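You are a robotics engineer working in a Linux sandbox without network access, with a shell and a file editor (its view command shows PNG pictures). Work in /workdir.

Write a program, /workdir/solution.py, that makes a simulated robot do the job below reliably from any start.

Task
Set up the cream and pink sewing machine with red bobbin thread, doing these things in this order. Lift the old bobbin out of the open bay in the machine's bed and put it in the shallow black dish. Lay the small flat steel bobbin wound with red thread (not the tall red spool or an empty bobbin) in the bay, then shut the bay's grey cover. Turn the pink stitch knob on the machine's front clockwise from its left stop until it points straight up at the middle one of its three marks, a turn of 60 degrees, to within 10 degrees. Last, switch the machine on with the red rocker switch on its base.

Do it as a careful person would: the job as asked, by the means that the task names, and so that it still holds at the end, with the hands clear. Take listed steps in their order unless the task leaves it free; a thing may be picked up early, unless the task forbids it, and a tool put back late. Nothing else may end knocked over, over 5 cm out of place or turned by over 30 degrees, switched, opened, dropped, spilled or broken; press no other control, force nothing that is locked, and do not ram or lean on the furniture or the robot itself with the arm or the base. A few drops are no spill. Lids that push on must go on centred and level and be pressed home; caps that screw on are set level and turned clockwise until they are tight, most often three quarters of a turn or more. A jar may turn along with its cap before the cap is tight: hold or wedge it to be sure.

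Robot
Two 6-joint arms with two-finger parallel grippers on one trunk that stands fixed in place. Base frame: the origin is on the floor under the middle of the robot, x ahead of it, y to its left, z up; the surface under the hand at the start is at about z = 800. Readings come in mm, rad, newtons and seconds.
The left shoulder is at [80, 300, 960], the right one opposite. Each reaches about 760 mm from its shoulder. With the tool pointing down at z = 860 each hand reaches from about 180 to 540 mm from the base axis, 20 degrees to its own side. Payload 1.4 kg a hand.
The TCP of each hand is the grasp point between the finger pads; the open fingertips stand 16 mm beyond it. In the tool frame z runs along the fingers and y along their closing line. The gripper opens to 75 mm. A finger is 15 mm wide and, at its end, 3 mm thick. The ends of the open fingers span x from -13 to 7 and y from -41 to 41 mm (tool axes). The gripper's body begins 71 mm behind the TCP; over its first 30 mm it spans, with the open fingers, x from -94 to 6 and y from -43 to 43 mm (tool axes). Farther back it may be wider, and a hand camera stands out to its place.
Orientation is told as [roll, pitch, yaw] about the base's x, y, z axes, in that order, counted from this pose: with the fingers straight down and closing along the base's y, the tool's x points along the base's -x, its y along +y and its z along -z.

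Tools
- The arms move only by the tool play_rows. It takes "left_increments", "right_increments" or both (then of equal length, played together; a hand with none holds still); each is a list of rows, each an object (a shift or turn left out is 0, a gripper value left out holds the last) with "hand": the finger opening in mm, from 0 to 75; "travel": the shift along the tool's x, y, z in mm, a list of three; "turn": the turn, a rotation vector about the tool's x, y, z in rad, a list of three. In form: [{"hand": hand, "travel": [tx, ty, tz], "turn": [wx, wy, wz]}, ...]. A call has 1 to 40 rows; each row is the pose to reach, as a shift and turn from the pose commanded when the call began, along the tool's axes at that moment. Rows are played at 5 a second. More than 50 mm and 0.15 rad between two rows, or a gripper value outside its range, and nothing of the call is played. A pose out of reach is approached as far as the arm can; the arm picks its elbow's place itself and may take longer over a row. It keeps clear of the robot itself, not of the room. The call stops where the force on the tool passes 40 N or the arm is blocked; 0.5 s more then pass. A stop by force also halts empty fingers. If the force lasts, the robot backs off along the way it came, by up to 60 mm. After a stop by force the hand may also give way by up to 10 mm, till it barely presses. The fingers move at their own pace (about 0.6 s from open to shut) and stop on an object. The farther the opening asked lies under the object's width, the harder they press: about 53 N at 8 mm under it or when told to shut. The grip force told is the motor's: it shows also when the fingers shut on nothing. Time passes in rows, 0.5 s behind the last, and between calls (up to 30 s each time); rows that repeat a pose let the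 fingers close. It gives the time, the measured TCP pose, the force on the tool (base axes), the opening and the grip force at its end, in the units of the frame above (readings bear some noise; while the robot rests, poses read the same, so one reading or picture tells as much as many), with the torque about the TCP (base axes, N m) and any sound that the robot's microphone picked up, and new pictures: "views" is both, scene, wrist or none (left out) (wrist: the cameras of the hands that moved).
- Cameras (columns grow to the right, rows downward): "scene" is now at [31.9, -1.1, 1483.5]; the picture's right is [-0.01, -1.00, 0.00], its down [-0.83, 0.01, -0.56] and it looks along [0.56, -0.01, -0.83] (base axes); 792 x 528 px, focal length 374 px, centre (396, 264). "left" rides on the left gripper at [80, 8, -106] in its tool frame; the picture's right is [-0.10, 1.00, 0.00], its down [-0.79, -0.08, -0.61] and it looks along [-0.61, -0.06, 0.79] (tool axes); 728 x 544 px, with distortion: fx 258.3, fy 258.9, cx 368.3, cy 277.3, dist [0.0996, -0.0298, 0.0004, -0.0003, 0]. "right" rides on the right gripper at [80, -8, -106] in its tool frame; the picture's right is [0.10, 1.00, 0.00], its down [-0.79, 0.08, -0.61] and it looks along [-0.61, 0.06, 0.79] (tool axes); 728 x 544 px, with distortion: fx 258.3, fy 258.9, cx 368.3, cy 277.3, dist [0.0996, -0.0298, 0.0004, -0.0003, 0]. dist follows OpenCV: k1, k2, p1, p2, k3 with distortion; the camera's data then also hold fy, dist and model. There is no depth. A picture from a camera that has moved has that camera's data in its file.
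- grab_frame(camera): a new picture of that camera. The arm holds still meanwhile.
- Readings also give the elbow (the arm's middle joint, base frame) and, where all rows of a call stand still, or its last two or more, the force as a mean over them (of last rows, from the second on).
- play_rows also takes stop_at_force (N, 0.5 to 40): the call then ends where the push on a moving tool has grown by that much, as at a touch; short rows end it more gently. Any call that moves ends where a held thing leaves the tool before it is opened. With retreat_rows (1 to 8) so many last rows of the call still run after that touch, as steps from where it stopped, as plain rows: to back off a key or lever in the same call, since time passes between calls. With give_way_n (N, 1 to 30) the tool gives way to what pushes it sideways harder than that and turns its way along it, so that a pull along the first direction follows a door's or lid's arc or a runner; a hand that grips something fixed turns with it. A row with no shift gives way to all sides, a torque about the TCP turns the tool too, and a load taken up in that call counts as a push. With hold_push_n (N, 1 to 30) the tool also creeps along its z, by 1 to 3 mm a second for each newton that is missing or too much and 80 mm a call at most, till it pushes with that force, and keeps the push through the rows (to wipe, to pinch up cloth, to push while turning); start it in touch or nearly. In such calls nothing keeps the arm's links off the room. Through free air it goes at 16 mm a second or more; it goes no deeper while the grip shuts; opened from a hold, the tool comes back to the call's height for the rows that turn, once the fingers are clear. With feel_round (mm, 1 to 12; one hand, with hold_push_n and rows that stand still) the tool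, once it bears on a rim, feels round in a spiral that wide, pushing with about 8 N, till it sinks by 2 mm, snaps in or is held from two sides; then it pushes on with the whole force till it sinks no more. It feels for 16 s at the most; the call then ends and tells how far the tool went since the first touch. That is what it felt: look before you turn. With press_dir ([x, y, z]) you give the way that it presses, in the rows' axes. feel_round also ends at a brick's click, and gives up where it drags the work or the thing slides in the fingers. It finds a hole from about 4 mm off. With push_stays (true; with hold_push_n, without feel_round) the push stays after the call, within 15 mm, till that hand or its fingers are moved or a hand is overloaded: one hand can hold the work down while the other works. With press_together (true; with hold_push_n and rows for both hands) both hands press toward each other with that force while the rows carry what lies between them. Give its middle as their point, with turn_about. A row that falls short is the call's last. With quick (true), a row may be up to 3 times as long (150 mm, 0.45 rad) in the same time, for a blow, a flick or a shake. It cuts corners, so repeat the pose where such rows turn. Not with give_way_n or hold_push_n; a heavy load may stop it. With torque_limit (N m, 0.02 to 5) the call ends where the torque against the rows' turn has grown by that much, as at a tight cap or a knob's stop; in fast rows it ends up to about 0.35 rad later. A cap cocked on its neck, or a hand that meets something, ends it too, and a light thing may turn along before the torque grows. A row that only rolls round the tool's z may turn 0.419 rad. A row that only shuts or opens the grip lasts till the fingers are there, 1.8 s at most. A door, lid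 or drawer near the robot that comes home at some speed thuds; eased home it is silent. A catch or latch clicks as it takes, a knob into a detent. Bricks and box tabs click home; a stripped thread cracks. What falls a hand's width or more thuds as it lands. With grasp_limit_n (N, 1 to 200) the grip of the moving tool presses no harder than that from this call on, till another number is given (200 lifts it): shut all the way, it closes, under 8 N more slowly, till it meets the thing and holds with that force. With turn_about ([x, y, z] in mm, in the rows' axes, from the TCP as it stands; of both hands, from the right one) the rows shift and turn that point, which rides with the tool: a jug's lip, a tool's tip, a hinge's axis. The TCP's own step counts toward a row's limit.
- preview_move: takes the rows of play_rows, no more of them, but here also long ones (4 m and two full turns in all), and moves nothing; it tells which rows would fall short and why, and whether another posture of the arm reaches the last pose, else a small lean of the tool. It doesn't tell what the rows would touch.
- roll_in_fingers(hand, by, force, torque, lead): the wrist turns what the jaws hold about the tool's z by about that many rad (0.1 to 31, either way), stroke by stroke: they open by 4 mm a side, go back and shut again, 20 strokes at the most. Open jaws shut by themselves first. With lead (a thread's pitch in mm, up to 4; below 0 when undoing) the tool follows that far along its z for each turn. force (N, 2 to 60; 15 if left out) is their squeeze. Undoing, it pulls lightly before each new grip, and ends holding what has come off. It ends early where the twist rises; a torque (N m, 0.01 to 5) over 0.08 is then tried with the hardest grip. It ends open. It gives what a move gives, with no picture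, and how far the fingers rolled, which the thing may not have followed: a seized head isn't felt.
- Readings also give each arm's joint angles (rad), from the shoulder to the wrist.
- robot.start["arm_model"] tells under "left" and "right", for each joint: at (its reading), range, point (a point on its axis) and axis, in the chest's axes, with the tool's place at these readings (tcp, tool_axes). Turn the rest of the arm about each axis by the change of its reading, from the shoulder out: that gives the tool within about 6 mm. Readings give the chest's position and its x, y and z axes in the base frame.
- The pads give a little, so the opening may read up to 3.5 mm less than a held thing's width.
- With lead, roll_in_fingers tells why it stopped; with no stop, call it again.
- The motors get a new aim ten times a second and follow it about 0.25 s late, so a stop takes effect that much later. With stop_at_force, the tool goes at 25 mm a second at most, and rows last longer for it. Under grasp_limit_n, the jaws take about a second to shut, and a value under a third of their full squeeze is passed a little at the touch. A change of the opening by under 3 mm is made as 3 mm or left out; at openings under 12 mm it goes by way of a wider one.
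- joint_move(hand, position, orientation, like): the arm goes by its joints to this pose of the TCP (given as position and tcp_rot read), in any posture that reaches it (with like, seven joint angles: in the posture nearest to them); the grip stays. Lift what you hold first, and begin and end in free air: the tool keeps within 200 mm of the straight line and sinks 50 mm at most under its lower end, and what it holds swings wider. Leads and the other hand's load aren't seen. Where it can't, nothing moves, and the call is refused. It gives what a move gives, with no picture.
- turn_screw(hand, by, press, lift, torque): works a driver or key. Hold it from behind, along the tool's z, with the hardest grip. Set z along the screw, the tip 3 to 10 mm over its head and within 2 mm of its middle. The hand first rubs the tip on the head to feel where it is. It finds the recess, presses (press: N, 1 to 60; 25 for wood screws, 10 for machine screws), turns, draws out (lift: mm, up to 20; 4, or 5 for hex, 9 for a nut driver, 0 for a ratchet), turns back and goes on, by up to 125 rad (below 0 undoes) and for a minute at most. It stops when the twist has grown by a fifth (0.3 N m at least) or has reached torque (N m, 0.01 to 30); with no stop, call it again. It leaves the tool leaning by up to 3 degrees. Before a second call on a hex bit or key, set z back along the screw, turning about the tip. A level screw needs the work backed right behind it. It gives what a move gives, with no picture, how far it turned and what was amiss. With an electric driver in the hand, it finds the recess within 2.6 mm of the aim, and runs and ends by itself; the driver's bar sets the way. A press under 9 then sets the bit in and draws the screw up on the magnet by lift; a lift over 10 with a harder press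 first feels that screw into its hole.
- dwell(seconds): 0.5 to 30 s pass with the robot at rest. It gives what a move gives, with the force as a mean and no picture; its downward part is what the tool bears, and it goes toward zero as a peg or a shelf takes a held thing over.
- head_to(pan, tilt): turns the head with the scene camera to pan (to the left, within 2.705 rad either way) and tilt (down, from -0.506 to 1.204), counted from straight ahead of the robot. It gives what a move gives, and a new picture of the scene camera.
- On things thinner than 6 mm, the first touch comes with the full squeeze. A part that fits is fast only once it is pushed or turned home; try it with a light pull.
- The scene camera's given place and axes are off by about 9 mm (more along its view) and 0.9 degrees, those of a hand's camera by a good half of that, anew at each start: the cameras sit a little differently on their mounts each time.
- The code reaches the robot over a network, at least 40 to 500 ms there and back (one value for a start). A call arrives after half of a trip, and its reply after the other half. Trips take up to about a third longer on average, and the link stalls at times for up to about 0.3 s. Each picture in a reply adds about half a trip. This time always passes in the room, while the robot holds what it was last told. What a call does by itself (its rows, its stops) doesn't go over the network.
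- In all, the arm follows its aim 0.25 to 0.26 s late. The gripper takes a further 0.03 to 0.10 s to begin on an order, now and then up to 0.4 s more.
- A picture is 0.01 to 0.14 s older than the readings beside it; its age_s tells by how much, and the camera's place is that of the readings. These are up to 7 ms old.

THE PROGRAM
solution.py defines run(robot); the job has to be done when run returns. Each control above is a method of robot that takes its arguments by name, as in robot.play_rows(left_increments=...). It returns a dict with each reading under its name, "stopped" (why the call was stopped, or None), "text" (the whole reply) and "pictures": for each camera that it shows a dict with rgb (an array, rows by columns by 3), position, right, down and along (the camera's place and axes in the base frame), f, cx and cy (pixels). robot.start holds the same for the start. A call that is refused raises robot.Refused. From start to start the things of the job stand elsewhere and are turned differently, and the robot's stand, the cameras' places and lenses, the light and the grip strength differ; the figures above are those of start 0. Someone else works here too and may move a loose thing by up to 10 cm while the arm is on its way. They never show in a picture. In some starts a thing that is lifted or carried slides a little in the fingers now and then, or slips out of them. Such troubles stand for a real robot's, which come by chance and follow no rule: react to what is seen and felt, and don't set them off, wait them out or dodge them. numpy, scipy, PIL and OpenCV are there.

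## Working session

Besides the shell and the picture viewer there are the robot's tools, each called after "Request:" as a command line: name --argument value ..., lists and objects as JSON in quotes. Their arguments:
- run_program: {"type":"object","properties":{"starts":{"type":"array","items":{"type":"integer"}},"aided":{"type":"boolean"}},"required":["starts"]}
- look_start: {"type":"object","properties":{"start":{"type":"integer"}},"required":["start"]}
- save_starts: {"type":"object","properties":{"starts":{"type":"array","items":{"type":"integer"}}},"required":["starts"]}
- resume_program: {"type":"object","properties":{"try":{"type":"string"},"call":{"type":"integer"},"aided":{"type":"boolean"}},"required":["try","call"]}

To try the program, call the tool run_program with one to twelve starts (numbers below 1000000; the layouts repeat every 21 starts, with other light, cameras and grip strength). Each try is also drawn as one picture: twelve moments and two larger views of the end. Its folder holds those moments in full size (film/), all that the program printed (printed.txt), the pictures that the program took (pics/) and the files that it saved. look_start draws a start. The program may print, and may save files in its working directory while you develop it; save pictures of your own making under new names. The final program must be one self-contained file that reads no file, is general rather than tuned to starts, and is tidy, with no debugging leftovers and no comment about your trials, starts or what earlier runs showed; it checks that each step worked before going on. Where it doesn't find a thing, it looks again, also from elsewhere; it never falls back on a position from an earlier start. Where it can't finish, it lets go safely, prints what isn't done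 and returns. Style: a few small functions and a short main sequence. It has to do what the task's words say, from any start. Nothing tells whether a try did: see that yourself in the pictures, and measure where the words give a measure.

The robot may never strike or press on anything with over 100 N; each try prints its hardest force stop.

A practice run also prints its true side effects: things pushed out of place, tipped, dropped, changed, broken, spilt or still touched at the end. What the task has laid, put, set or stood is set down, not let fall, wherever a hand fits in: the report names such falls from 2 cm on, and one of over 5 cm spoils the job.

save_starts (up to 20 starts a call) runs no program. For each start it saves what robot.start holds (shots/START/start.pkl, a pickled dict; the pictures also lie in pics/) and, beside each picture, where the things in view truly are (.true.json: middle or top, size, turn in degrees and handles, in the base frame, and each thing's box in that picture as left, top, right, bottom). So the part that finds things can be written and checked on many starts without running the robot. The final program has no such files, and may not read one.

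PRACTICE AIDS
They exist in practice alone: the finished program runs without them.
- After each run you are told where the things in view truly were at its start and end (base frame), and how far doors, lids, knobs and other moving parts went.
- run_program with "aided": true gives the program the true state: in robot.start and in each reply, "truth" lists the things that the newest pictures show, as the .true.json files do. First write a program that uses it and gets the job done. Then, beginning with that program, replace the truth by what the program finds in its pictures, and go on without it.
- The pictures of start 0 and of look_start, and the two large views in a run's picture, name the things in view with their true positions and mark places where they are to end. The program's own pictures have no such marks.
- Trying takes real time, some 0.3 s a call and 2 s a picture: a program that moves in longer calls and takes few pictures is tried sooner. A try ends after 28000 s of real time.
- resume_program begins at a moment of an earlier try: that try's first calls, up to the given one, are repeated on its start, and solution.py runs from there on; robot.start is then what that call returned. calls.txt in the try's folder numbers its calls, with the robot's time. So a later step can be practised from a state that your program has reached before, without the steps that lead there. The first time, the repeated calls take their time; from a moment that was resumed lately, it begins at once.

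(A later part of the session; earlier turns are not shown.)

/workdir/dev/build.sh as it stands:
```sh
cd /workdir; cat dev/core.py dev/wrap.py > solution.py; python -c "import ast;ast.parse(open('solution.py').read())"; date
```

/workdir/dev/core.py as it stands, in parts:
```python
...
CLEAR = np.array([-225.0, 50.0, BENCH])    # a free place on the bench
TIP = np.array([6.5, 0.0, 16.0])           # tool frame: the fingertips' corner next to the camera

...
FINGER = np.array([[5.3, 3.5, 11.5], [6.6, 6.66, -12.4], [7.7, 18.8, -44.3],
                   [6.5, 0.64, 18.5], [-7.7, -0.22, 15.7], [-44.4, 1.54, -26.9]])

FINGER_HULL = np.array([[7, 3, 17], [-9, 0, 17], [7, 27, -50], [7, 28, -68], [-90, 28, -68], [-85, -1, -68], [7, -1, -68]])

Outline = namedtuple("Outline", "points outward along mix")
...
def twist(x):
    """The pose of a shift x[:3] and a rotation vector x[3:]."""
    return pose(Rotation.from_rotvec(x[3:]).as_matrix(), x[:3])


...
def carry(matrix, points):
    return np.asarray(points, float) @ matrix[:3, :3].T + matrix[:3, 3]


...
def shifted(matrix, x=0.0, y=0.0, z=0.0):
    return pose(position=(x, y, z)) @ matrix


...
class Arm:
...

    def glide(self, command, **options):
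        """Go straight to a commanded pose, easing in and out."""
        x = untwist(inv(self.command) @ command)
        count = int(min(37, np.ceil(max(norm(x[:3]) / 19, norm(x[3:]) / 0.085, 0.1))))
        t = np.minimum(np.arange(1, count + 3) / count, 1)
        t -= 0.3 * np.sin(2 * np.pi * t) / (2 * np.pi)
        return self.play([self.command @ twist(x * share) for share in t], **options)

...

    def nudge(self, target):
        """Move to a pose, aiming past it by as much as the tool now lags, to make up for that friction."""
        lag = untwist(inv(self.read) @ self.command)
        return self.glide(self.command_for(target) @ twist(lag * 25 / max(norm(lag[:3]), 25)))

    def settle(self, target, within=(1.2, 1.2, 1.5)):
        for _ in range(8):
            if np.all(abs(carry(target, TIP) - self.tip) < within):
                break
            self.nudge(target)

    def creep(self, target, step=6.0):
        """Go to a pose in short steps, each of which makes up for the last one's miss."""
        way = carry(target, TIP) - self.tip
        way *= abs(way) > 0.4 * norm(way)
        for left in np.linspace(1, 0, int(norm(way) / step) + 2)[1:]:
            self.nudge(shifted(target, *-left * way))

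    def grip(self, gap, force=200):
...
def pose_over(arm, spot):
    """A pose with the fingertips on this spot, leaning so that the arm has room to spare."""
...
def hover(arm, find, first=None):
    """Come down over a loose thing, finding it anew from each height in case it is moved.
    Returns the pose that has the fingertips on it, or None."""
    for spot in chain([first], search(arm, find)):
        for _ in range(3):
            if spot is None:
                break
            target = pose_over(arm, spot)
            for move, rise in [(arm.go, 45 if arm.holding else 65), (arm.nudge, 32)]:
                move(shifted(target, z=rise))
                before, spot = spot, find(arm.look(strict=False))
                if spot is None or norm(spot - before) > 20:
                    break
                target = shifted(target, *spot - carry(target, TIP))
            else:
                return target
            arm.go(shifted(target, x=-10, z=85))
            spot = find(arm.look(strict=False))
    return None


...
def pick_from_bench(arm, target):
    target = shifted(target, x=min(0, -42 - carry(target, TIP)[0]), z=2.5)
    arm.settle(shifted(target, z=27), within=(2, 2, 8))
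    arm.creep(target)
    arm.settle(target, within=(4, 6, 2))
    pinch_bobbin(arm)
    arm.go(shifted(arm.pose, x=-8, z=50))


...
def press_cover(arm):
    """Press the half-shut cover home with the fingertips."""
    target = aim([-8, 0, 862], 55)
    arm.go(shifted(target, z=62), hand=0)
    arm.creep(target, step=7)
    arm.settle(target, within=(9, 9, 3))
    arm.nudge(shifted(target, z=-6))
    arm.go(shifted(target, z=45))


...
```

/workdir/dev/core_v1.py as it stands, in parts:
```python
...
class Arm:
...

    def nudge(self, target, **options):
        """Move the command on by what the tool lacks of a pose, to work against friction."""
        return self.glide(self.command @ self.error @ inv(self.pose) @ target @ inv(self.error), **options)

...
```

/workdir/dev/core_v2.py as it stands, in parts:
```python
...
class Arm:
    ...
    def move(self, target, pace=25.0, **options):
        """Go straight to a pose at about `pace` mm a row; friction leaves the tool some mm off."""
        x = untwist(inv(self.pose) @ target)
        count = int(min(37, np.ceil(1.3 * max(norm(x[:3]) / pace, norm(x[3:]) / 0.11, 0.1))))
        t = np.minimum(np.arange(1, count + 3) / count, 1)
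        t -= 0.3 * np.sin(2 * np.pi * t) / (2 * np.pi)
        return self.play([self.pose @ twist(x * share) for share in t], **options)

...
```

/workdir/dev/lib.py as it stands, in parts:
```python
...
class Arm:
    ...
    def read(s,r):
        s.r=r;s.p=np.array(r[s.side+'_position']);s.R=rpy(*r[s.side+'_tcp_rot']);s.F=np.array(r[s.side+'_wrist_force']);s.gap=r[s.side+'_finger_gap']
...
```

```bash
cd /workdir; python - <<'E'
import glob,re,numpy as np
for d in sorted(glob.glob('runs/01[2-8]*')):
    try: T=open(d+'/trace.txt').read().split('\n')
    except: continue
    R=[]
    for l in T:
        m=re.match(r'(\d+) ([lr]) \S+ tip \[(.*?)\] lag \[(.*?)\]',l)
        if m: R.append((round(float(np.linalg.norm([float(v) for v in m[4].split()]))),m[1],m[2],[round(float(v)) for v in m[3].split()]))
    print(d[5:],sorted(R)[::-1][:3])
E
grep -v "pose_over" runs/018_start43/trace.txt | cut -c1-130 | sed 's/stops so far.*//' | sed -n '175,330p' | grep -v "find_in_dish None\|find_on_bench None"
```

```text
012_start22 [(16, '111', 'l', [-22, 0, 884]), (15, '110', 'l', [-18, 0, 890]), (13, '127', 'l', [-5, 0, 861])]
012_start24 [(26, '109', 'l', [-23, 0, 885]), (23, '108', 'l', [-20, 0, 890]), (23, '107', 'l', [-12, 0, 898])]
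012_start26 [(28, '111', 'l', [-22, 0, 886]), (24, '110', 'l', [-20, 0, 890]), (22, '109', 'l', [-14, -1, 896])]
012_start27 [(22, '108', 'l', [-22, -1, 886]), (19, '107', 'l', [-18, 0, 890]), (17, '106', 'l', [-11, -1, 897])]
012_start28 [(25, '119', 'l', [-24, 0, 882]), (24, '118', 'l', [-19, 0, 889]), (24, '117', 'l', [-11, -1, 897])]
012_start30 [(21, '106', 'l', [-22, 0, 884]), (20, '105', 'l', [-19, 0, 889]), (19, '104', 'l', [-11, 0, 897])]
013_start32 [(21, '128', 'l', [-4, -2, 864]), (19, '112', 'l', [-22, -1, 885]), (16, '111', 'l', [-18, -1, 891])]
013_start34 [(22, '110', 'l', [-22, 0, 885]), (18, '109', 'l', [-16, 0, 893]), (15, '108', 'l', [-11, 0, 897])]
013_start35 [(23, '118', 'l', [-23, 0, 885]), (21, '117', 'l', [-19, 0, 890]), (20, '116', 'l', [-12, 0, 898])]
013_start38 [(23, '83', 'l', [3, -1, 847]), (20, '82', 'l', [3, -1, 847]), (19, '84', 'l', [0, 0, 843])]
013_start40 [(72, '144', 'l', [-4, -1, 865]), (61, '143', 'l', [-5, -1, 866]), (57, '142', 'l', [-5, -1, 866])]
013_start41 [(19, '191', 'r', [-42, -180, 827]), (18, '129', 'l', [-17, 0, 891]), (17, '190', 'r', [-45, -181, 825])]
013_start42 [(17, '153', 'l', [-6, -2, 862]), (16, '135', 'l', [-12, -1, 896]), (15, '55', 'l', [-201, -168, 822])]
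013_start50 [(14, '175', 'r', [-43, -181, 825]), (14, '131', 'l', [-4, -1, 862]), (11, '83', 'l', [-1, 1, 871])]
015_start43 [(12, '30', 'l', [1, 0, 876]), (11, '28', 'l', [1, 0, 867]), (11, '27', 'l', [1, -1, 856])]
015_start44 [(14, '124', 'l', [4, -1, 871]), (13, '79', 'l', [-92, -140, 838]), (13, '30', 'l', [0, 1, 877])]
015_start45 [(56, '90', 'l', [6, -2, 848]), (52, '89', 'l', [6, -1, 848]), (47, '91', 'l', [0, 1, 840])]
015_start46 [(13, '27', 'l', [-1, 2, 852]), (12, '67', 'l', [-205, -167, 822]), (11, '29', 'l', [1, 1, 871])]
015_start47 [(13, '26', 'l', [0, 1, 854]), (12, '29', 'l', [0, 0, 877]), (12, '27', 'l', [1, 0, 867])]
015_start48 [(14, '28', 'l', [-1, 2, 854]), (13, '79', 'l', [-199, -166, 823]), (12, '31', 'l', [0, 1, 878])]
016_start51 [(10, '26', 'l', [-134, -25, 841]), (9, '60', 'l', [-224, 50, 808]), (9, '105', 'l', [-88, 3, 876])]
016_start52 [(13, '124', 'l', [-200, -166, 824]), (12, '151', 'l', [1, 0, 877]), (11, '150', 'l', [1, 0, 872])]
016_start55 [(12, '17', 'l', [-92, -74, 874]), (12, '155', 'l', [3, -1, 863]), (11, '22', 'l', [-100, -1, 844])]
016_start63 [(40, '92', 'l', [-227, 52, 832]), (26, '61', 'l', [-207, 15, 886]), (22, '270', 'l', [-62, 4, 818])]
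017_start64 [(24, '116', 'l', [-19, -1, 889]), (17, '115', 'l', [-16, 0, 893]), (14, '114', 'l', [-12, 0, 897])]
017_start71 [(26, '116', 'l', [-22, 0, 886]), (23, '115', 'l', [-18, 0, 891]), (21, '114', 'l', [-11, 0, 898])]
017_start83 [(19, '150', 'l', [-5, -2, 862]), (14, '35', 'l', [0, 0, 871]), (14, '33', 'l', [0, 1, 854])]
018_start43 [(75, '93', 'l', [-37, -14, 848]), (73, '92', 'l', [-36, -13, 847]), (73, '91', 'l', [-36, -5, 847])]
018_start44 [(13, '157', 'l', [-1, 2, 862]), (12, '158', 'l', [1, 0, 872]), (11, '30', 'l', [3, -1, 878])]
018_start47 [(12, '28', 'l', [0, 1, 864]), (11, '78', 'l', [3, 1, 869]), (10, '79', 'l', [4, 0, 880])]
018_start48 [(78, '81', 'l', [-36, -24, 850]), (74, '80', 'l', [-36, -9, 849]), (74, '76', 'l', [-36, 2, 850])]
129 l 230.1 tip [-36.4 -2.7 851.4] lag [-1 -4 -25] F [-10 5 8] g 45.0 
130 l 231.0 tip [-36.4 -2.7 851.4] lag [-1 -4 -25] F [-8 6 8] g 45.0 
130 l LOOK 0.78 tip [-35.9 -1.4 851.8] moved [0.5 1.3 0.4] fit[555, 85, 810]t90 red[451, 51, 806]t0 cover=100.0 dial=0.0
> find_on_bench [-36.8 -5.1 797.9] 0.58
131 l 232.8 tip [-42.9 -1. 823.9] lag [-1 -8 -21] F [-1 0 0] g 45.5 stopped in row 3 (left hand): the force on the tool passed its
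132 l 234.0 tip [-39.1 -5.3 828. ] lag [-3 0 -1] F [5 -2 -1] g 45.5 
133 l 235.3 tip [-41.1 -4.8 827.2] lag [-4 0 0] F [5 -2 -1] g 45.5 
134 l 236.6 tip [-40.8 -5.1 826. ] lag [-5 0 -5] F [3 1 0] g 45.5 
135 l 237.9 tip [-40.3 -7.8 823.6] lag [-6 3 -12] F [6 -3 0] g 45.5 
136 l 239.2 tip [-42.4 -5.4 814. ] lag [-6 3 -15] F [-1 0 1] g 45.5 
137 l 240.5 tip [-41.9 -6.2 805.2] lag [-6 4 -14] F [-2 1 1] g 45.5 
138 l 241.8 tip [-42. -5.2 801. ] lag [-6 4 -15] F [-3 2 2] g 45.5 
139 l 245.0 tip [-41.7 -4.8 801. ] lag [-7 4 -15] F [3 -1 0] g 18.5 
140 l 247.5 tip [-48.7 -4.8 850.2] lag [-1 0 1] F [4 -2 -2] g 18.5 
142 l 251.2 tip [-196.1 -175.3 855.5] lag [-4 3 -7] F [-2 5 0] g 18.5 
143 l 252.1 tip [-196.1 -175.3 855.5] lag [-4 3 -7] F [-3 6 -1] g 18.5 
143 l LOOK 0.88 tip [-197.3 -178.7 852. ] moved [-1.2 -3.5 -3.5] fit[401, -87, 862]t90 red[451, 51, 806]t0 cover=100.0 dial=0.0
> find_dish [-198.5 -172.5 804. ]
144 l 254.0 tip [-198.5 -175.4 837.9] lag [-4 5 -9] F [-4 7 1] g 18.5 
145 l 254.9 tip [-198.1 -175. 837.1] lag [-4 5 -8] F [-3 5 0] g 18.5 
145 l LOOK 0.90 tip [-197.2 -175.2 837.3] moved [1.3 0.2 -0.6] fit[400, -84, 847]t90 red[451, 51, 806]t0 cover=100.0 dial=0.0
> find_dish [-197. -171. 804.]
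146 l 256.4 tip [-198.2 -170.8 828.2] lag [-3 5 -7] F [-2 4 -1] g 18.5 
147 l 258.4 tip [-194.7 -170. 823.5] lag [-5 4 -9] F [-4 7 0] g 18.5 
148 l 259.7 tip [-195.4 -171.6 816.4] lag [-7 5 -11] F [-3 6 0] g 18.5 
149 l 261.0 tip [-197. -170.4 805.9] lag [-7 4 -11] F [-2 5 1] g 18.5 
150 l 262.7 tip [-196.4 -170.2 806. ] lag [-7 4 -11] F [0 -1 0] g 32.5 
151 l 264.2 tip [-202. -164.1 826.2] lag [-2 -2 5] F [1 0 -3] g 32.5 
152 l 265.9 tip [-195.8 -170.5 878.2] lag [-3 -1 5] F [-1 2 -2] g 32.5 
153 l 266.8 tip [-195.7 -170.5 878.4] lag [-3 -1 4] F [0 -1 -3] g 32.5 
153 l LOOK 1.00 tip [-196.2 -171.4 877.1] moved [-0.3 -0.9 -1.1] fit[400, -78, 814]t90 red[451, 51, 806]t0 cover=100.0 dial=0.0
> find_in_dish [-172.8 -169.9 807. ] 27.00
== fit_red_bobbin
155 l 270.4 tip [-99. 0.8 939.1] lag [-1 -1 4] F [0 0 -2] g 32.5 
156 l 271.3 tip [-99. 0.8 939.2] lag [-1 -1 4] F [0 -1 -2] g 32.5 
156 l LOOK 0.75 tip [-99.6 2.8 944.3] moved [-0.6 1.9 5.2] fit[400, -78, 814]t90 red[451, 51, 806]t0 cover=100.0 dial=0.0
157 l 273.5 tip [-28.6 -0. 953.9] lag [-1 0 -11] F [-5 2 -2] g 32.5 
158 l 274.4 tip [-28.6 -0.1 953.9] lag [-1 0 -11] F [-6 2 -2] g 32.5 
158 l LOOK 0.71 tip [-27.8 0.8 954.2] moved [0.8 0.8 0.2] fit[400, -78, 814]t90 red[451, 51, 806]t0 cover=100.0 dial=0.0
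> find_in_bay None 0.10
159 l 277.2 tip [-28.2 -0.1 954.3] lag [-1 1 -12] F [-1 0 0] g 44.5 
160 l 280.1 tip [-187.4 -1.4 901.4] lag [-3 1 -1] F [4 -2 0] g 44.5 
161 l 281.0 tip [-187.5 -1.4 901.4] lag [-2 1 -1] F [4 -2 1] g 44.5 
161 l LOOK 0.91 tip [-187.4 -1.8 902.3] moved [0.1 -0.4 0.9] fit[400, -78, 814]t90 red[451, 51, 806]t0 cover=100.0 dial=0.0
> find_on_bench [-137.9 -39.4 799.4] 0.85
163 l 283.4 tip [-136.9 -40.7 875.5] lag [-1 1 -11] F [-3 2 -1] g 44.5 
164 l 284.2 tip [-136.8 -40.7 875.5] lag [-1 1 -11] F [-3 3 -1] g 44.5 
164 l LOOK 0.85 tip [-137.4 -41.8 875.1] moved [-0.5 -1.1 -0.4] fit[400, -78, 814]t90 red[451, 51, 806]t0 cover=100.0 dial=0.0
> find_on_bench [-136.7 -39.1 798.4] 0.53
165 l 286.2 tip [-130.7 -40.4 831.1] lag [-7 2 -12] F [0 -2 1] g 44.5 
166 l 287.1 tip [-130.9 -40.4 831. ] lag [-7 2 -12] F [0 -1 2] g 44.5 
166 l LOOK 0.86 tip [-131.1 -40.3 830. ] moved [-0.4 0.1 -1.1] fit[400, -78, 814]t90 red[451, 51, 806]t0 cover=100.0 dial=0.0
> find_on_bench [-138.9 -39.2 800. ] 0.70
167 l 288.7 tip [-140.2 -36.5 822. ] lag [-6 0 -4] F [3 -2 0] g 44.5 
168 l 290.0 tip [-142. -39.6 824.4] lag [-3 0 1] F [4 -2 -1] g 44.5 
169 l 291.3 tip [-141.3 -37.8 827.6] lag [-1 -1 3] F [1 1 -3] g 44.5 
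170 l 292.6 tip [-138.2 -39.4 831.7] lag [-1 -1 1] F [0 0 -3] g 44.5 
171 l 293.9 tip [-135. -41.5 832.9] lag [-5 1 -7] F [2 -2 1] g 44.5 
172 l 295.2 tip [-137.9 -40. 824.2] lag [-6 2 -11] F [0 0 1] g 44.5 
173 l 296.5 tip [-140.2 -38.1 812.3] lag [-5 1 -9] F [-1 0 1] g 44.5 
174 l 297.8 tip [-140.6 -37.9 807.1] lag [-3 0 -7] F [-2 2 1] g 44.5 
175 l 299.1 tip [-136.2 -42. 804.6] lag [-6 2 -10] F [2 -2 -1] g 44.5 
176 l 300.3 tip [-139.1 -40.6 801.6] lag [-6 4 -9] F [0 -1 1] g 44.5 
177 l 303.2 tip [-140.6 -40. 801.1] lag [-4 3 -8] F [-5 4 2] g 19.5 
?? DROP fit_red_bobbin row 0 of 6 from [-140.6 -40. 801.1]
178 l 305.1 tip [-147.8 -39.8 848.1] lag [-1 0 3] F [4 -2 -1] g 7.0 
180 l 307.4 tip [-67. -0.8 877.6] lag [-2 0 -10] F [-5 2 -1] g 0.0 
!! TROUBLE fit_red_bobbin the bobbin slipped out of the fingers
== fit_red_bobbin
182 l 309.7 tip [-29.1 0.1 953. ] lag [0 0 -10] F [-7 3 -1] g 34.0 
183 l 310.6 tip [-29.1 0.1 953. ] lag [0 0 -10] F [-6 2 -2] g 34.0 
183 l LOOK 0.77 tip [-28.4 1.3 953.9] moved [0.7 1.2 0.9] fit[400, -78, 814]t90 red[451, 56, 806]t0 cover=100.0 dial=0.0
> find_in_bay None 0.10
184 l 313.0 tip [-28.7 0.6 953.9] lag [0 0 -11] F [-1 0 0] g 45.0 
185 l 315.9 tip [-187.5 -3.4 901.3] lag [-2 3 -1] F [5 -2 0] g 45.0 
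186 l 316.8 tip [-187.6 -3.4 901.3] lag [-2 3 -1] F [3 -2 2] g 45.0 
186 l LOOK 0.91 tip [-187.4 -3.6 901.6] moved [0.2 -0.2 0.3] fit[400, -78, 814]t90 red[451, 56, 806]t0 cover=100.0 dial=0.0
> find_on_bench [-138.2 -35. 799. ] 0.73
188 l 319.1 tip [-136.6 -35.5 869.8] lag [-1 0 -6] F [-4 2 -1] g 45.0 
189 l 320.0 tip [-136.6 -35.5 869.6] lag [-1 0 -6] F [-5 3 0] g 45.0 
189 l LOOK 0.83 tip [-137.4 -36.5 869. ] moved [-0.8 -0.9 -0.8] fit[400, -78, 814]t90 red[451, 56, 806]t0 cover=100.0 dial=0.0
> find_on_bench [-137.7 -34.4 798.6] 0.53
190 l 322.0 tip [-133.4 -36.7 837.3] lag [-5 2 -13] F [0 0 2] g 45.0 
191 l 322.9 tip [-133.4 -36.7 837.2] lag [-5 2 -13] F [-1 0 1] g 45.0 
191 l LOOK 0.90 tip [-133.2 -36.7 836.9] moved [0.2 -0. -0.4] fit[400, -78, 814]t90 red[451, 56, 806]t0 cover=100.0 dial=0.0
> find_on_bench [-137.4 -34.9 799.1] 0.65
192 l 324.5 tip [-137.4 -35. 827.8] lag [-6 3 -12] F [0 -1 2] g 45.0 
193 l 325.8 tip [-137.5 -35. 822.1] lag [-6 3 -11] F [0 0 2] g 45.0 
194 l 327.1 tip [-137.5 -35.8 817.5] lag [-5 4 -11] F [0 1 2] g 45.0 
195 l 328.4 tip [-138.4 -35. 811.4] lag [-5 4 -11] F [-1 0 1] g 45.0 
196 l 329.7 tip [-136.5 -35.4 807.8] lag [-6 4 -12] F [0 0 2] g 45.0 
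197 l 331.0 tip [-137.6 -35.1 801.1] lag [-5 4 -11] F [1 -1 2] g 45.0 
198 l 333.9 tip [-136.9 -34.7 800.7] lag [-6 4 -11] F [-1 0 2] g 19.5 
199 l 335.8 tip [-145.1 -34.9 850.4] lag [0 0 0] F [2 -2 0] g 19.5 
201 l 338.0 tip [-67.3 -1.2 877. ] lag [-2 1 -9] F [-5 2 -1] g 19.5 
203 l 339.7 tip [-40.2 -2.5 902.5] lag [-2 2 -10] F [0 0 0] g 19.5 
204 l 340.7 tip [-40.6 -2.1 901.3] lag [-2 2 -9] F [1 0 1] g 19.5 
204 l LOOK 0.70 tip [-40.6 -0.8 901.1] moved [-0.4 1.7 -1.4] fit[400, -78, 814]t90 red[547, 89, 907]t1 cover=100.0 dial=0.0
205 l 342.6 tip [3.9 -1.6 885.2] lag [-3 3 -14] F [-7 3 -2] g 19.5 
206 l 343.5 tip [3.9 -1.6 884.3] lag [-3 3 -13] F [-12 5 -2] g 19.5 
206 l LOOK 0.81 tip [5. -0.3 883.7] moved [1.1 1.3 -1.5] fit[400, -78, 814]t90 red[592, 89, 890]t1 cover=100.0 dial=0.0
207 l 345.7 tip [2.1 1.7 873.3] lag [-3 2 -12] F [4 -1 0] g 19.5 
208 l 347.6 tip [1.3 -0.7 873.2] lag [-2 3 -10] F [5 -3 0] g 19.5 
209 l 348.5 tip [1.9 1.3 872.6] lag [-3 1 -10] F [-6 3 -1] g 19.5 
209 l LOOK 0.83 tip [2. 1.3 872. ] moved [0.7 2. -1.2] fit[400, -78, 814]t90 red[589, 91, 878]t1 cover=100.0 dial=0.0
210 l 349.9 tip [2.4 -0.4 873.1] lag [-2 1 -8] F [-9 5 -2] g 19.5 
211 l 351.9 tip [3.9 0.6 868.7] lag [-4 0 -10] F [-8 4 -1] g 19.5 
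212 l 353.2 tip [3.7 -0.4 865.6] lag [-5 1 -14] F [-7 3 -1] g 19.5 
213 l 354.5 tip [1.9 -0.1 857.4] lag [-4 1 -15] F [7 -4 1] g 19.5 
214 l 355.8 tip [2.3 -0.5 849.6] lag [-4 1 -14] F [4 -1 1] g 19.5 
215 l 357.2 tip [3.5 0.5 843.9] lag [-5 1 -14] F [2 -1 1] g 19.5 
216 l 358.5 tip [3.3 -0.2 843.9] lag [-5 2 -14] F [2 0 0] g 33.5 
217 l 359.8 tip [2.1 0.7 843.2] lag [-4 1 -7] F [-4 1 -1] g 33.5 
218 l 361.1 tip [-0.3 1.3 846.6] lag [0 -1 1] F [0 0 -1] g 33.5 
219 l 362.3 tip [3.1 -0.9 860.6] lag [0 0 2] F [1 0 -1] g 33.5 
220 l 363.6 tip [3. 0.5 863.8] lag [0 -1 5] F [0 -1 -2] g 33.5 
221 l 364.9 tip [5. -0.9 874.9] lag [-2 0 2] F [2 0 -1] g 33.5 
222 l 366.2 tip [3.5 0.2 877.7] lag [-2 0 2] F [0 -1 -3] g 33.5 
223 l 368.1 tip [-67.8 0.2 882.1] lag [-4 0 -2] F [5 -1 0] g 33.5 
225 l 370.2 tip [-28.6 -0.7 954.2] lag [-1 0 -12] F [-6 3 -2] g 33.5 
226 l 371.1 tip [-28.6 -0.6 954.2] lag [-1 0 -12] F [-7 2 -2] g 33.5 
226 l LOOK 0.72 tip [-29.1 -1.7 955.6] moved [-0.6 -1. 1.3] fit[400, -78, 814]t90 red[591, 90, 849]t0 cover=100.0 dial=0.0
> find_in_bay [0.5 1. 843. ] 0.74
```

```bash
cd /workdir/dev; cp core.py core_v6.py; python - <<'E'
s=open('core.py').read()
def rep(a,b):
    global s
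    assert s.count(a)==1,(s.count(a),a)
    s=s.replace(a,b)
rep('''    def settle(self, target, within=(1.2, 1.2, 1.5)):
        for _ in range(8):
            if np.all(abs(carry(target, TIP) - self.tip) < within):
                break
            self.nudge(target)
''','''    def advance(self, target):
        """Nudge, but stop pushing if something holds the tool up. Returns whether the way was free."""
        self.nudge(target)
        if norm(self.command[:3, 3] - self.read[:3, 3]) < 28:
            return True
        self.glide(self.read)
        return False

    def settle(self, target, within):
        for _ in range(8):
            if np.all(abs(carry(target, TIP) - self.tip) < within) or not self.advance(target):
                break
''')
rep('''            self.nudge(shifted(target, *-left * way))
''','''            if not self.advance(shifted(target, *-left * way)):
                break
''')
rep('''            target = pose_over(arm, spot)
            for move, rise''','''            target = pose_over(arm, np.minimum(spot, FINGER_ROOM))
            for move, rise''')
rep('''shifted(target, *spot - carry(target, TIP))''','''shifted(target, *np.minimum(spot, FINGER_ROOM) - carry(target, TIP))''')
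rep('''    target = shifted(target, x=min(0, -42 - carry(target, TIP)[0]), z=2.5)
''','''    target = shifted(target, z=2.5)
''')
rep('''TIP = np.array''','''FINGER_ROOM = (-42, np.inf, np.inf)        # how near the machine the fingers can reach the bench
TIP = np.array''')
open('core.py','w').write(s)
E
grep -n "settle(" core.py; grep -v "pose_over" ../runs/018_start48/trace.txt | cut -c1-130 | sed 's/stops so far.*//' | sed -n '26,260p' | grep -v "find_in_dish None\|find_on_bench None" | grep -v "^[0-9]* l [0-9]"
```

```text
489:    def settle(self, target, within):
626:        arm.settle(shifted(target, z=30), within=(1.5, 1.2, 7))
628:    arm.settle(target, within=(4, 4, 2.5))
647:    arm.settle(shifted(target, z=27), within=(2, 2, 8))
649:    arm.settle(target, within=(4, 6, 2))
674:    arm.settle(shifted(target, z=2), within=(15, 15, 3))
733:        arm.settle(shifted(on_tab(angle), x=-22), within=(3, 2, 2.5))
736:    arm.settle(on_tab(angle), within=(2, 3, 1.5))
752:    arm.settle(target, within=(9, 9, 3))
780:        arm.settle(on_knob(-2, angle), within=(3, 1.2, 1.5))
798:        arm.settle(shifted(target, x=-14), within=(3, 1.5, 2))
?? DROP stow_old_bobbin row 2 of 6 from [0.6 0. 875.5]
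!! TROUBLE stow_old_bobbin the bobbin slipped out of the fingers
== stow_old_bobbin
34 l LOOK 0.71 tip [-31.1 -1.1 946.7] moved [-0.8 -1. 1. ] fit[500, 44, 806]t0 red[362, -10, 806]t0 cover=100.0 dial=0.0
> find_in_bay None 0.13
36 l LOOK 0.92 tip [-189.1 -1.4 894.9] moved [0.2 -0.6 -1.8] fit[500, 44, 806]t0 red[362, -10, 806]t0 cover=100.0 dial=0.0
38 l LOOK 0.92 tip [-239.9 79.6 903.7] moved [-1.3 11.4 5.2] fit[500, 44, 806]t0 red[362, -10, 806]t0 cover=100.0 dial=0.0
40 l LOOK 0.82 tip [-237.7 -97.8 897.1] moved [1.9 0.9 -3.5] fit[500, 44, 806]t0 red[362, -10, 806]t0 cover=100.0 dial=0.0
42 l LOOK 0.88 tip [-145.6 -173.7 900.5] moved [4.4 -5.6 -1.7] fit[500, 44, 806]t0 red[362, -10, 806]t0 cover=100.0 dial=0.0
44 l LOOK 0.87 tip [-241.2 245. 907.8] moved [-1.8 5. 8.4] fit[500, 44, 806]t0 red[362, -10, 806]t0 cover=100.0 dial=0.0
46 l LOOK 0.83 tip [-146.1 148. 898. ] moved [7.8 -5.3 -0.9] fit[500, 44, 806]t0 red[362, -10, 806]t0 cover=100.0 dial=0.0
49 l LOOK 0.92 tip [-188.4 -1.7 897.6] moved [1.8 -2.8 -2.1] fit[500, 44, 806]t0 red[362, -10, 806]t0 cover=100.0 dial=0.0
> find_on_bench [-37.6 4.5 798.5] 0.46
52 l LOOK 0.82 tip [-39.4 6. 865.5] moved [-0.5 1.2 -0.4] fit[500, 44, 806]t0 red[362, -10, 806]t0 cover=100.0 dial=0.0
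> find_on_bench [-36.3 4. 796.7] 0.71
54 l LOOK 0.81 tip [-35. 3.2 852.5] moved [0.1 0.4 1. ] fit[500, 44, 806]t0 red[362, -10, 806]t0 cover=100.0 dial=0.0
> find_on_bench [-37.6 4.1 798.1] 0.69
!! TROUBLE stow_old_bobbin the fingers missed the bobbin
== stow_old_bobbin
86 l LOOK 0.71 tip [-31.4 -2.4 944. ] moved [-0. -1.2 -0.4] fit[500, 44, 806]t0 red[362, -10, 806]t0 cover=100.0 dial=0.0
> find_in_bay None 0.11
88 l LOOK 0.94 tip [-188.6 -1.2 895.2] moved [0.2 -0.9 -1.1] fit[500, 44, 806]t0 red[362, -10, 806]t0 cover=100.0 dial=0.0
90 l LOOK 0.90 tip [-239.5 78.3 903.1] moved [-1.5 11.6 4.2] fit[500, 44, 806]t0 red[362, -10, 806]t0 cover=100.0 dial=0.0
92 l LOOK 0.84 tip [-238.5 -98. 898. ] moved [2.2 1.1 -3.8] fit[500, 44, 806]t0 red[362, -10, 806]t0 cover=100.0 dial=0.0
94 l LOOK 0.89 tip [-143.8 -174.1 900.9] moved [4.3 -5.8 -1.1] fit[500, 44, 806]t0 red[362, -10, 806]t0 cover=100.0 dial=0.0
96 l LOOK 0.78 tip [-242.6 244.6 905.8] moved [-2.1 4. 7.9] fit[500, 44, 806]t0 red[362, -10, 806]t0 cover=100.0 dial=0.0
98 l LOOK 0.83 tip [-147.1 147.7 897.6] moved [6.9 -4.2 -0.4] fit[500, 44, 806]t0 red[362, -10, 806]t0 cover=100.0 dial=0.0
101 l LOOK 0.90 tip [-188.8 -1.2 897.7] moved [1.7 -2.9 -2.6] fit[500, 44, 806]t0 red[362, -10, 806]t0 cover=100.0 dial=0.0
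> find_on_bench [-42.8 4.6 800.3] 0.44
104 l LOOK 0.80 tip [-45. 5.6 866.5] moved [-0.4 0.9 -0.1] fit[500, 44, 806]t0 red[362, -10, 806]t0 cover=100.0 dial=0.0
> find_on_bench [-36.4 4. 797. ] 0.76
106 l LOOK 0.82 tip [-37.7 4.7 831.1] moved [-0.2 0.6 0.2] fit[500, 44, 806]t0 red[362, -10, 806]t0 cover=100.0 dial=0.0
> find_on_bench [-35.8 3.6 797.4] 0.58
119 l LOOK 0.93 tip [-196.7 -173.6 845.1] moved [1.5 -1.8 -5.4] fit[343, -133, 852]t1 red[362, -10, 806]t0 cover=100.0 dial=0.0
> find_dish [-199.8 -171.4 804. ]
121 l LOOK 0.95 tip [-199.3 -172.1 836.8] moved [0.2 0.4 -1.7] fit[341, -132, 844]t1 red[362, -10, 806]t0 cover=100.0 dial=0.0
> find_dish [-198.3 -172.8 804. ]
129 l LOOK 0.98 tip [-199.7 -172.1 877.9] moved [-0.6 -0.3 -0.1] fit[341, -132, 810]t0 red[362, -10, 806]t0 cover=100.0 dial=0.0
> find_in_dish [-196.5 -173. 807. ] 64.00
== fit_red_bobbin
132 l LOOK 0.85 tip [-103. -1. 944.2] moved [-1.9 -0.1 6.8] fit[341, -132, 810]t0 red[362, -10, 806]t0 cover=100.0 dial=0.0
134 l LOOK 0.71 tip [-31. 0.6 945.5] moved [0.9 1.3 0.6] fit[341, -132, 810]t0 red[362, -10, 806]t0 cover=100.0 dial=0.0
> find_in_bay None 0.12
137 l LOOK 0.92 tip [-189. -1.7 896. ] moved [0.5 -1.2 -0.8] fit[341, -132, 810]t0 red[362, -10, 806]t0 cover=100.0 dial=0.0
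> find_on_bench [-177.7 -50.1 800.1] 0.88
140 l LOOK 0.89 tip [-177.5 -45.9 864.6] moved [0.7 1.1 -2.1] fit[341, -132, 810]t0 red[366, 63, 806]t0 cover=100.0 dial=0.0
> find_on_bench [-174.2 22.7 799. ] 0.68
142 l LOOK 0.90 tip [-188.9 -47.8 876.8] moved [-0.4 -0.6 -0.1] fit[341, -132, 810]t0 red[366, 63, 806]t0 cover=100.0 dial=0.0
> find_on_bench [-174. 22.9 798.9] 0.65
145 l LOOK 0.95 tip [-174.9 22.2 863.8] moved [-1. -0.6 2.7] fit[341, -132, 810]t0 red[366, 63, 806]t0 cover=100.0 dial=0.0
> find_on_bench [-176. 23.1 801.4] 0.81
147 l LOOK 0.96 tip [-175.4 22.7 842.9] moved [-0.3 0.1 0.7] fit[341, -132, 810]t0 red[366, 63, 806]t0 cover=100.0 dial=0.0
> find_on_bench [-175.1 22.9 801.1] 0.80
161 l LOOK 0.78 tip [-43.1 0.7 893.7] moved [0.5 1.3 -1.4] fit[341, -132, 810]t0 red[495, 41, 898]t1 cover=100.0 dial=0.0
?? DROP fit_red_bobbin row 2 of 5 from [-43.1 0.7 893.7]
!! TROUBLE fit_red_bobbin the bobbin slipped out of the fingers
== fit_red_bobbin
166 l LOOK 0.72 tip [-32.4 -1.7 946.4] moved [0.3 -0.3 1.2] fit[341, -132, 810]t0 red[550, 34, 849]t0 cover=100.0 dial=0.0
> find_in_bay [9.5 -5.5 843. ] 0.89
```

```bash
cd /workdir; grep -H "heard" runs/01[237]*/trace.txt | grep " l " | cut -c6-140; grep -A22 "g 0.0" runs/013_start40/trace.txt | sed -n '1,30p' | cut -c1-120
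```

```text
012_start22/trace.txt:126 l 206.1 tip [-8.2 0.7 861.8] lag [0 1 -8] F [-2 2 1] g 0.0 heard: thud
012_start24/trace.txt:124 l 175.9 tip [-8. 0.6 861.8] lag [-1 1 -7] F [1 0 3] g 0.0 heard: thud
012_start26/trace.txt:127 l 174.0 tip [-5.6 -2. 860.6] lag [-2 4 -12] F [-1 -1 2] g 0.0 heard: thud
012_start27/trace.txt:123 l 193.5 tip [-7. -1. 863.1] lag [-1 2 -7] F [0 -1 2] g 0.0 heard: thud
012_start28/trace.txt:135 l 169.6 tip [-6.1 -2.4 858.6] lag [-1 3 -10] F [0 0 2] g 0.0 heard: thud
012_start30/trace.txt:122 l 210.8 tip [-6.3 -1.4 860.9] lag [-3 3 -12] F [-3 2 2] g 0.0 heard: thud
013_start32/trace.txt:127 l 202.8 tip [-6.5 -0.9 864.7] lag [-2 3 -10] F [0 -1 2] g 0.0 heard: thud
013_start34/trace.txt:126 l 196.6 tip [-6.1 -1.2 860.4] lag [-2 3 -13] F [-3 2 2] g 0.0 heard: thud
013_start35/trace.txt:133 l 164.6 tip [-6.4 -1.8 863.7] lag [-1 3 -10] F [-1 1 3] g 0.0 heard: thud
013_start38/trace.txt:132 l 168.1 tip [-6. -1.3 860. ] lag [-3 3 -11] F [0 -1 2] g 0.0 heard: thud
013_start40/trace.txt:134 l 180.4 tip [-7.9 0.4 868.9] lag [-1 2 -8] F [-1 0 2] g 0.0 heard: thud
013_start41/trace.txt:145 l 179.2 tip [-7.9 0.3 861.9] lag [-1 2 -11] F [0 0 2] g 0.0 heard: thud
013_start42/trace.txt:152 l 214.4 tip [-7.2 -1.1 862.6] lag [-2 2 -10] F [-3 1 3] g 0.0 heard: thud
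013_start50/trace.txt:130 l 206.8 tip [-7. 0.2 862.6] lag [-3 0 -7] F [0 0 2] g 0.0 heard: thud
017_start64/trace.txt:131 l 192.4 tip [-7.4 0.2 862.4] lag [-1 2 -8] F [1 0 2] g 0.0 heard: thud
017_start71/trace.txt:131 l 168.4 tip [-7.6 -0.2 863.5] lag [-2 1 -8] F [1 0 1] g 0.0 heard: thud
017_start83/trace.txt:149 l 210.3 tip [-7.9 -0.1 862.5] lag [0 2 -12] F [0 0 3] g 0.0 heard: thud
125 l 169.3 tip [-9.7 0.2 928.3] lag [2 0 -4] F [-5 3 -1] g 0.0
126 l 170.5 tip [-9. -0.2 919.8] lag [3 0 -2] F [-5 3 0] g 0.0
127 l 171.8 tip [-5.4 -1.9 920.7] lag [0 2 -8] F [0 0 2] g 0.0
128 l 173.0 tip [-8.4 -0.3 907.8] lag [0 2 -8] F [2 -1 2] g 0.0
129 l 174.2 tip [-8. -0. 901.6] lag [0 2 -8] F [0 -1 1] g 0.0
130 l 175.5 tip [-8. -0.3 896.2] lag [0 3 -9] F [0 0 1] g 0.0
131 l 176.7 tip [-8.9 0.4 886.7] lag [1 2 -7] F [-1 -1 3] g 0.0
132 l 177.9 tip [-8. -0.1 880.3] lag [1 2 -5] F [-2 0 1] g 0.0
133 l 179.2 tip [-6.4 -0.3 878.1] lag [-1 3 -8] F [-1 0 2] g 0.0
134 l 180.4 tip [-7.9 0.4 868.9] lag [-1 2 -8] F [-1 0 2] g 0.0 heard: thud
135 l 181.6 tip [-5.6 -1.3 867.5] lag [-3 4 -14] F [-1 0 3] g 0.0
136 l 182.9 tip [-4.4 -1.1 866.8] lag [-7 5 -19] F [-4 2 3] g 0.0
137 l 184.1 tip [-4.1 -1. 866.8] lag [-11 6 -24] F [-2 0 3] g 0.0
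138 l 185.3 tip [-4. -0.5 866.6] lag [-16 7 -29] F [0 0 4] g 0.0
139 l 186.6 tip [-4.3 -0. 866.6] lag [-20 7 -34] F [-2 0 4] g 0.0
140 l 187.8 tip [-4.5 -0.3 866.4] lag [-24 7 -38] F [-1 1 4] g 0.0
141 l 189.0 tip [-4.7 -1. 866.3] lag [-28 9 -42] F [0 1 5] g 0.0
142 l 190.3 tip [-4.7 -1.4 866. ] lag [-32 10 -46] F [2 -1 5] g 0.0
143 l 191.5 tip [-4.7 -0.9 865.8] lag [-35 11 -49] F [1 -1 6] g 0.0
144 l 192.7 tip [-4.3 -1.2 865.1] lag [-41 13 -58] F [1 0 8] g 0.0
145 l 194.9 tip [-9. 1.4 897.9] lag [1 -2 9] F [0 0 -2] g 0.0
146 l 196.6 tip [-48.4 1.5 938.6] lag [-2 -2 7] F [2 -1 -2] g 49.8
147 l LOOK 0.80 tip [-48.5 2.8 928.7] moved [-0.1 1.3 -9.9] fit[390, -80, 810]t0 red[589, 92, 849]t0 cover=-0.0 dial=0.0
> cover_angle 0 0.39
148 l 199.2 tip [-69.9 0.7 931.9] lag [-2 1 3] F [5 -2 0] g 49.8
149 l 203.3 tip [-196.1 249.6 952.7] lag [-4 0 -3] F [3 0 1] g 49.8
== turn_knob
150 r 208.1 tip [-133.9 -201.9 975.8] lag [4 2 4] F [-2 -3 0] g 30.2
151 r LOOK 0.96 tip [-157.7 -194.6 978.1] moved [-23.7 7.3 2.3] fit[390, -80, 810]t0 red[589, 92, 849]t0 cover=-0.0 dial
152 r 211.5 tip [-39. -150.7 983. ] lag [4 0 0] F [-4 -2 2] g 56.2
```

```bash
cd /workdir/dev; python - <<'E'
s=open('core.py').read()
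def rep(a,b):
    global s
    assert s.count(a)==1,(s.count(a),a)
    s=s.replace(a,b)
rep('''    def glide(self, command, **options):
        """Go straight to a commanded pose, easing in and out."""''','''    def glide(self, command, pace=19.0, **options):
        """Go straight to a commanded pose at this many mm a row, easing in and out."""''')
rep("norm(x[:3]) / 19,","norm(x[:3]) / pace,")
rep('''    def nudge(self, target):''','''    def nudge(self, target, **options):''')
rep('''twist(lag * 25 / max(norm(lag[:3]), 25)))''','''twist(lag * 25 / max(norm(lag[:3]), 25)), **options)''')
rep('''    """Press the half-shut cover home with the fingertips."""''','''    """Ease the half-shut cover home with the fingertips."""''')
rep('''    arm.creep(target, step=7)
    arm.settle(target, within=(9, 9, 3))
    arm.nudge(shifted(target, z=-6))
''','''    arm.creep(shifted(target, z=20), step=7)
    for z in (12, 4, -2, -6):
        arm.nudge(shifted(target, z=z), pace=0.6)
''')
rep('''FINGER_HULL = np.array([[7, 3, 17], [-9, 0, 17], [7, 27, -50], [7, 28, -68], [-90, 28, -68], [-85, -1, -68], [7, -1, -68]])
''','''# A body round the whole finger.
FINGER_HULL = np.array([[7, 3, 17], [-9, 0, 17], [7, 27, -50], [7, 28, -68],
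                        [-90, 28, -68], [-85, -1, -68], [7, -1, -68]])
''')
s=s.replace('''-26.9]])

# A body''','''-26.9]])
# A body''')
open('core.py','w').write(s)
E
awk 'length>118{print FILENAME": "FNR": "length}' core.py; sh build.sh
```

```text
core.py: 335: 120
core.py: 451: 120
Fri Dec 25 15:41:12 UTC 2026
```

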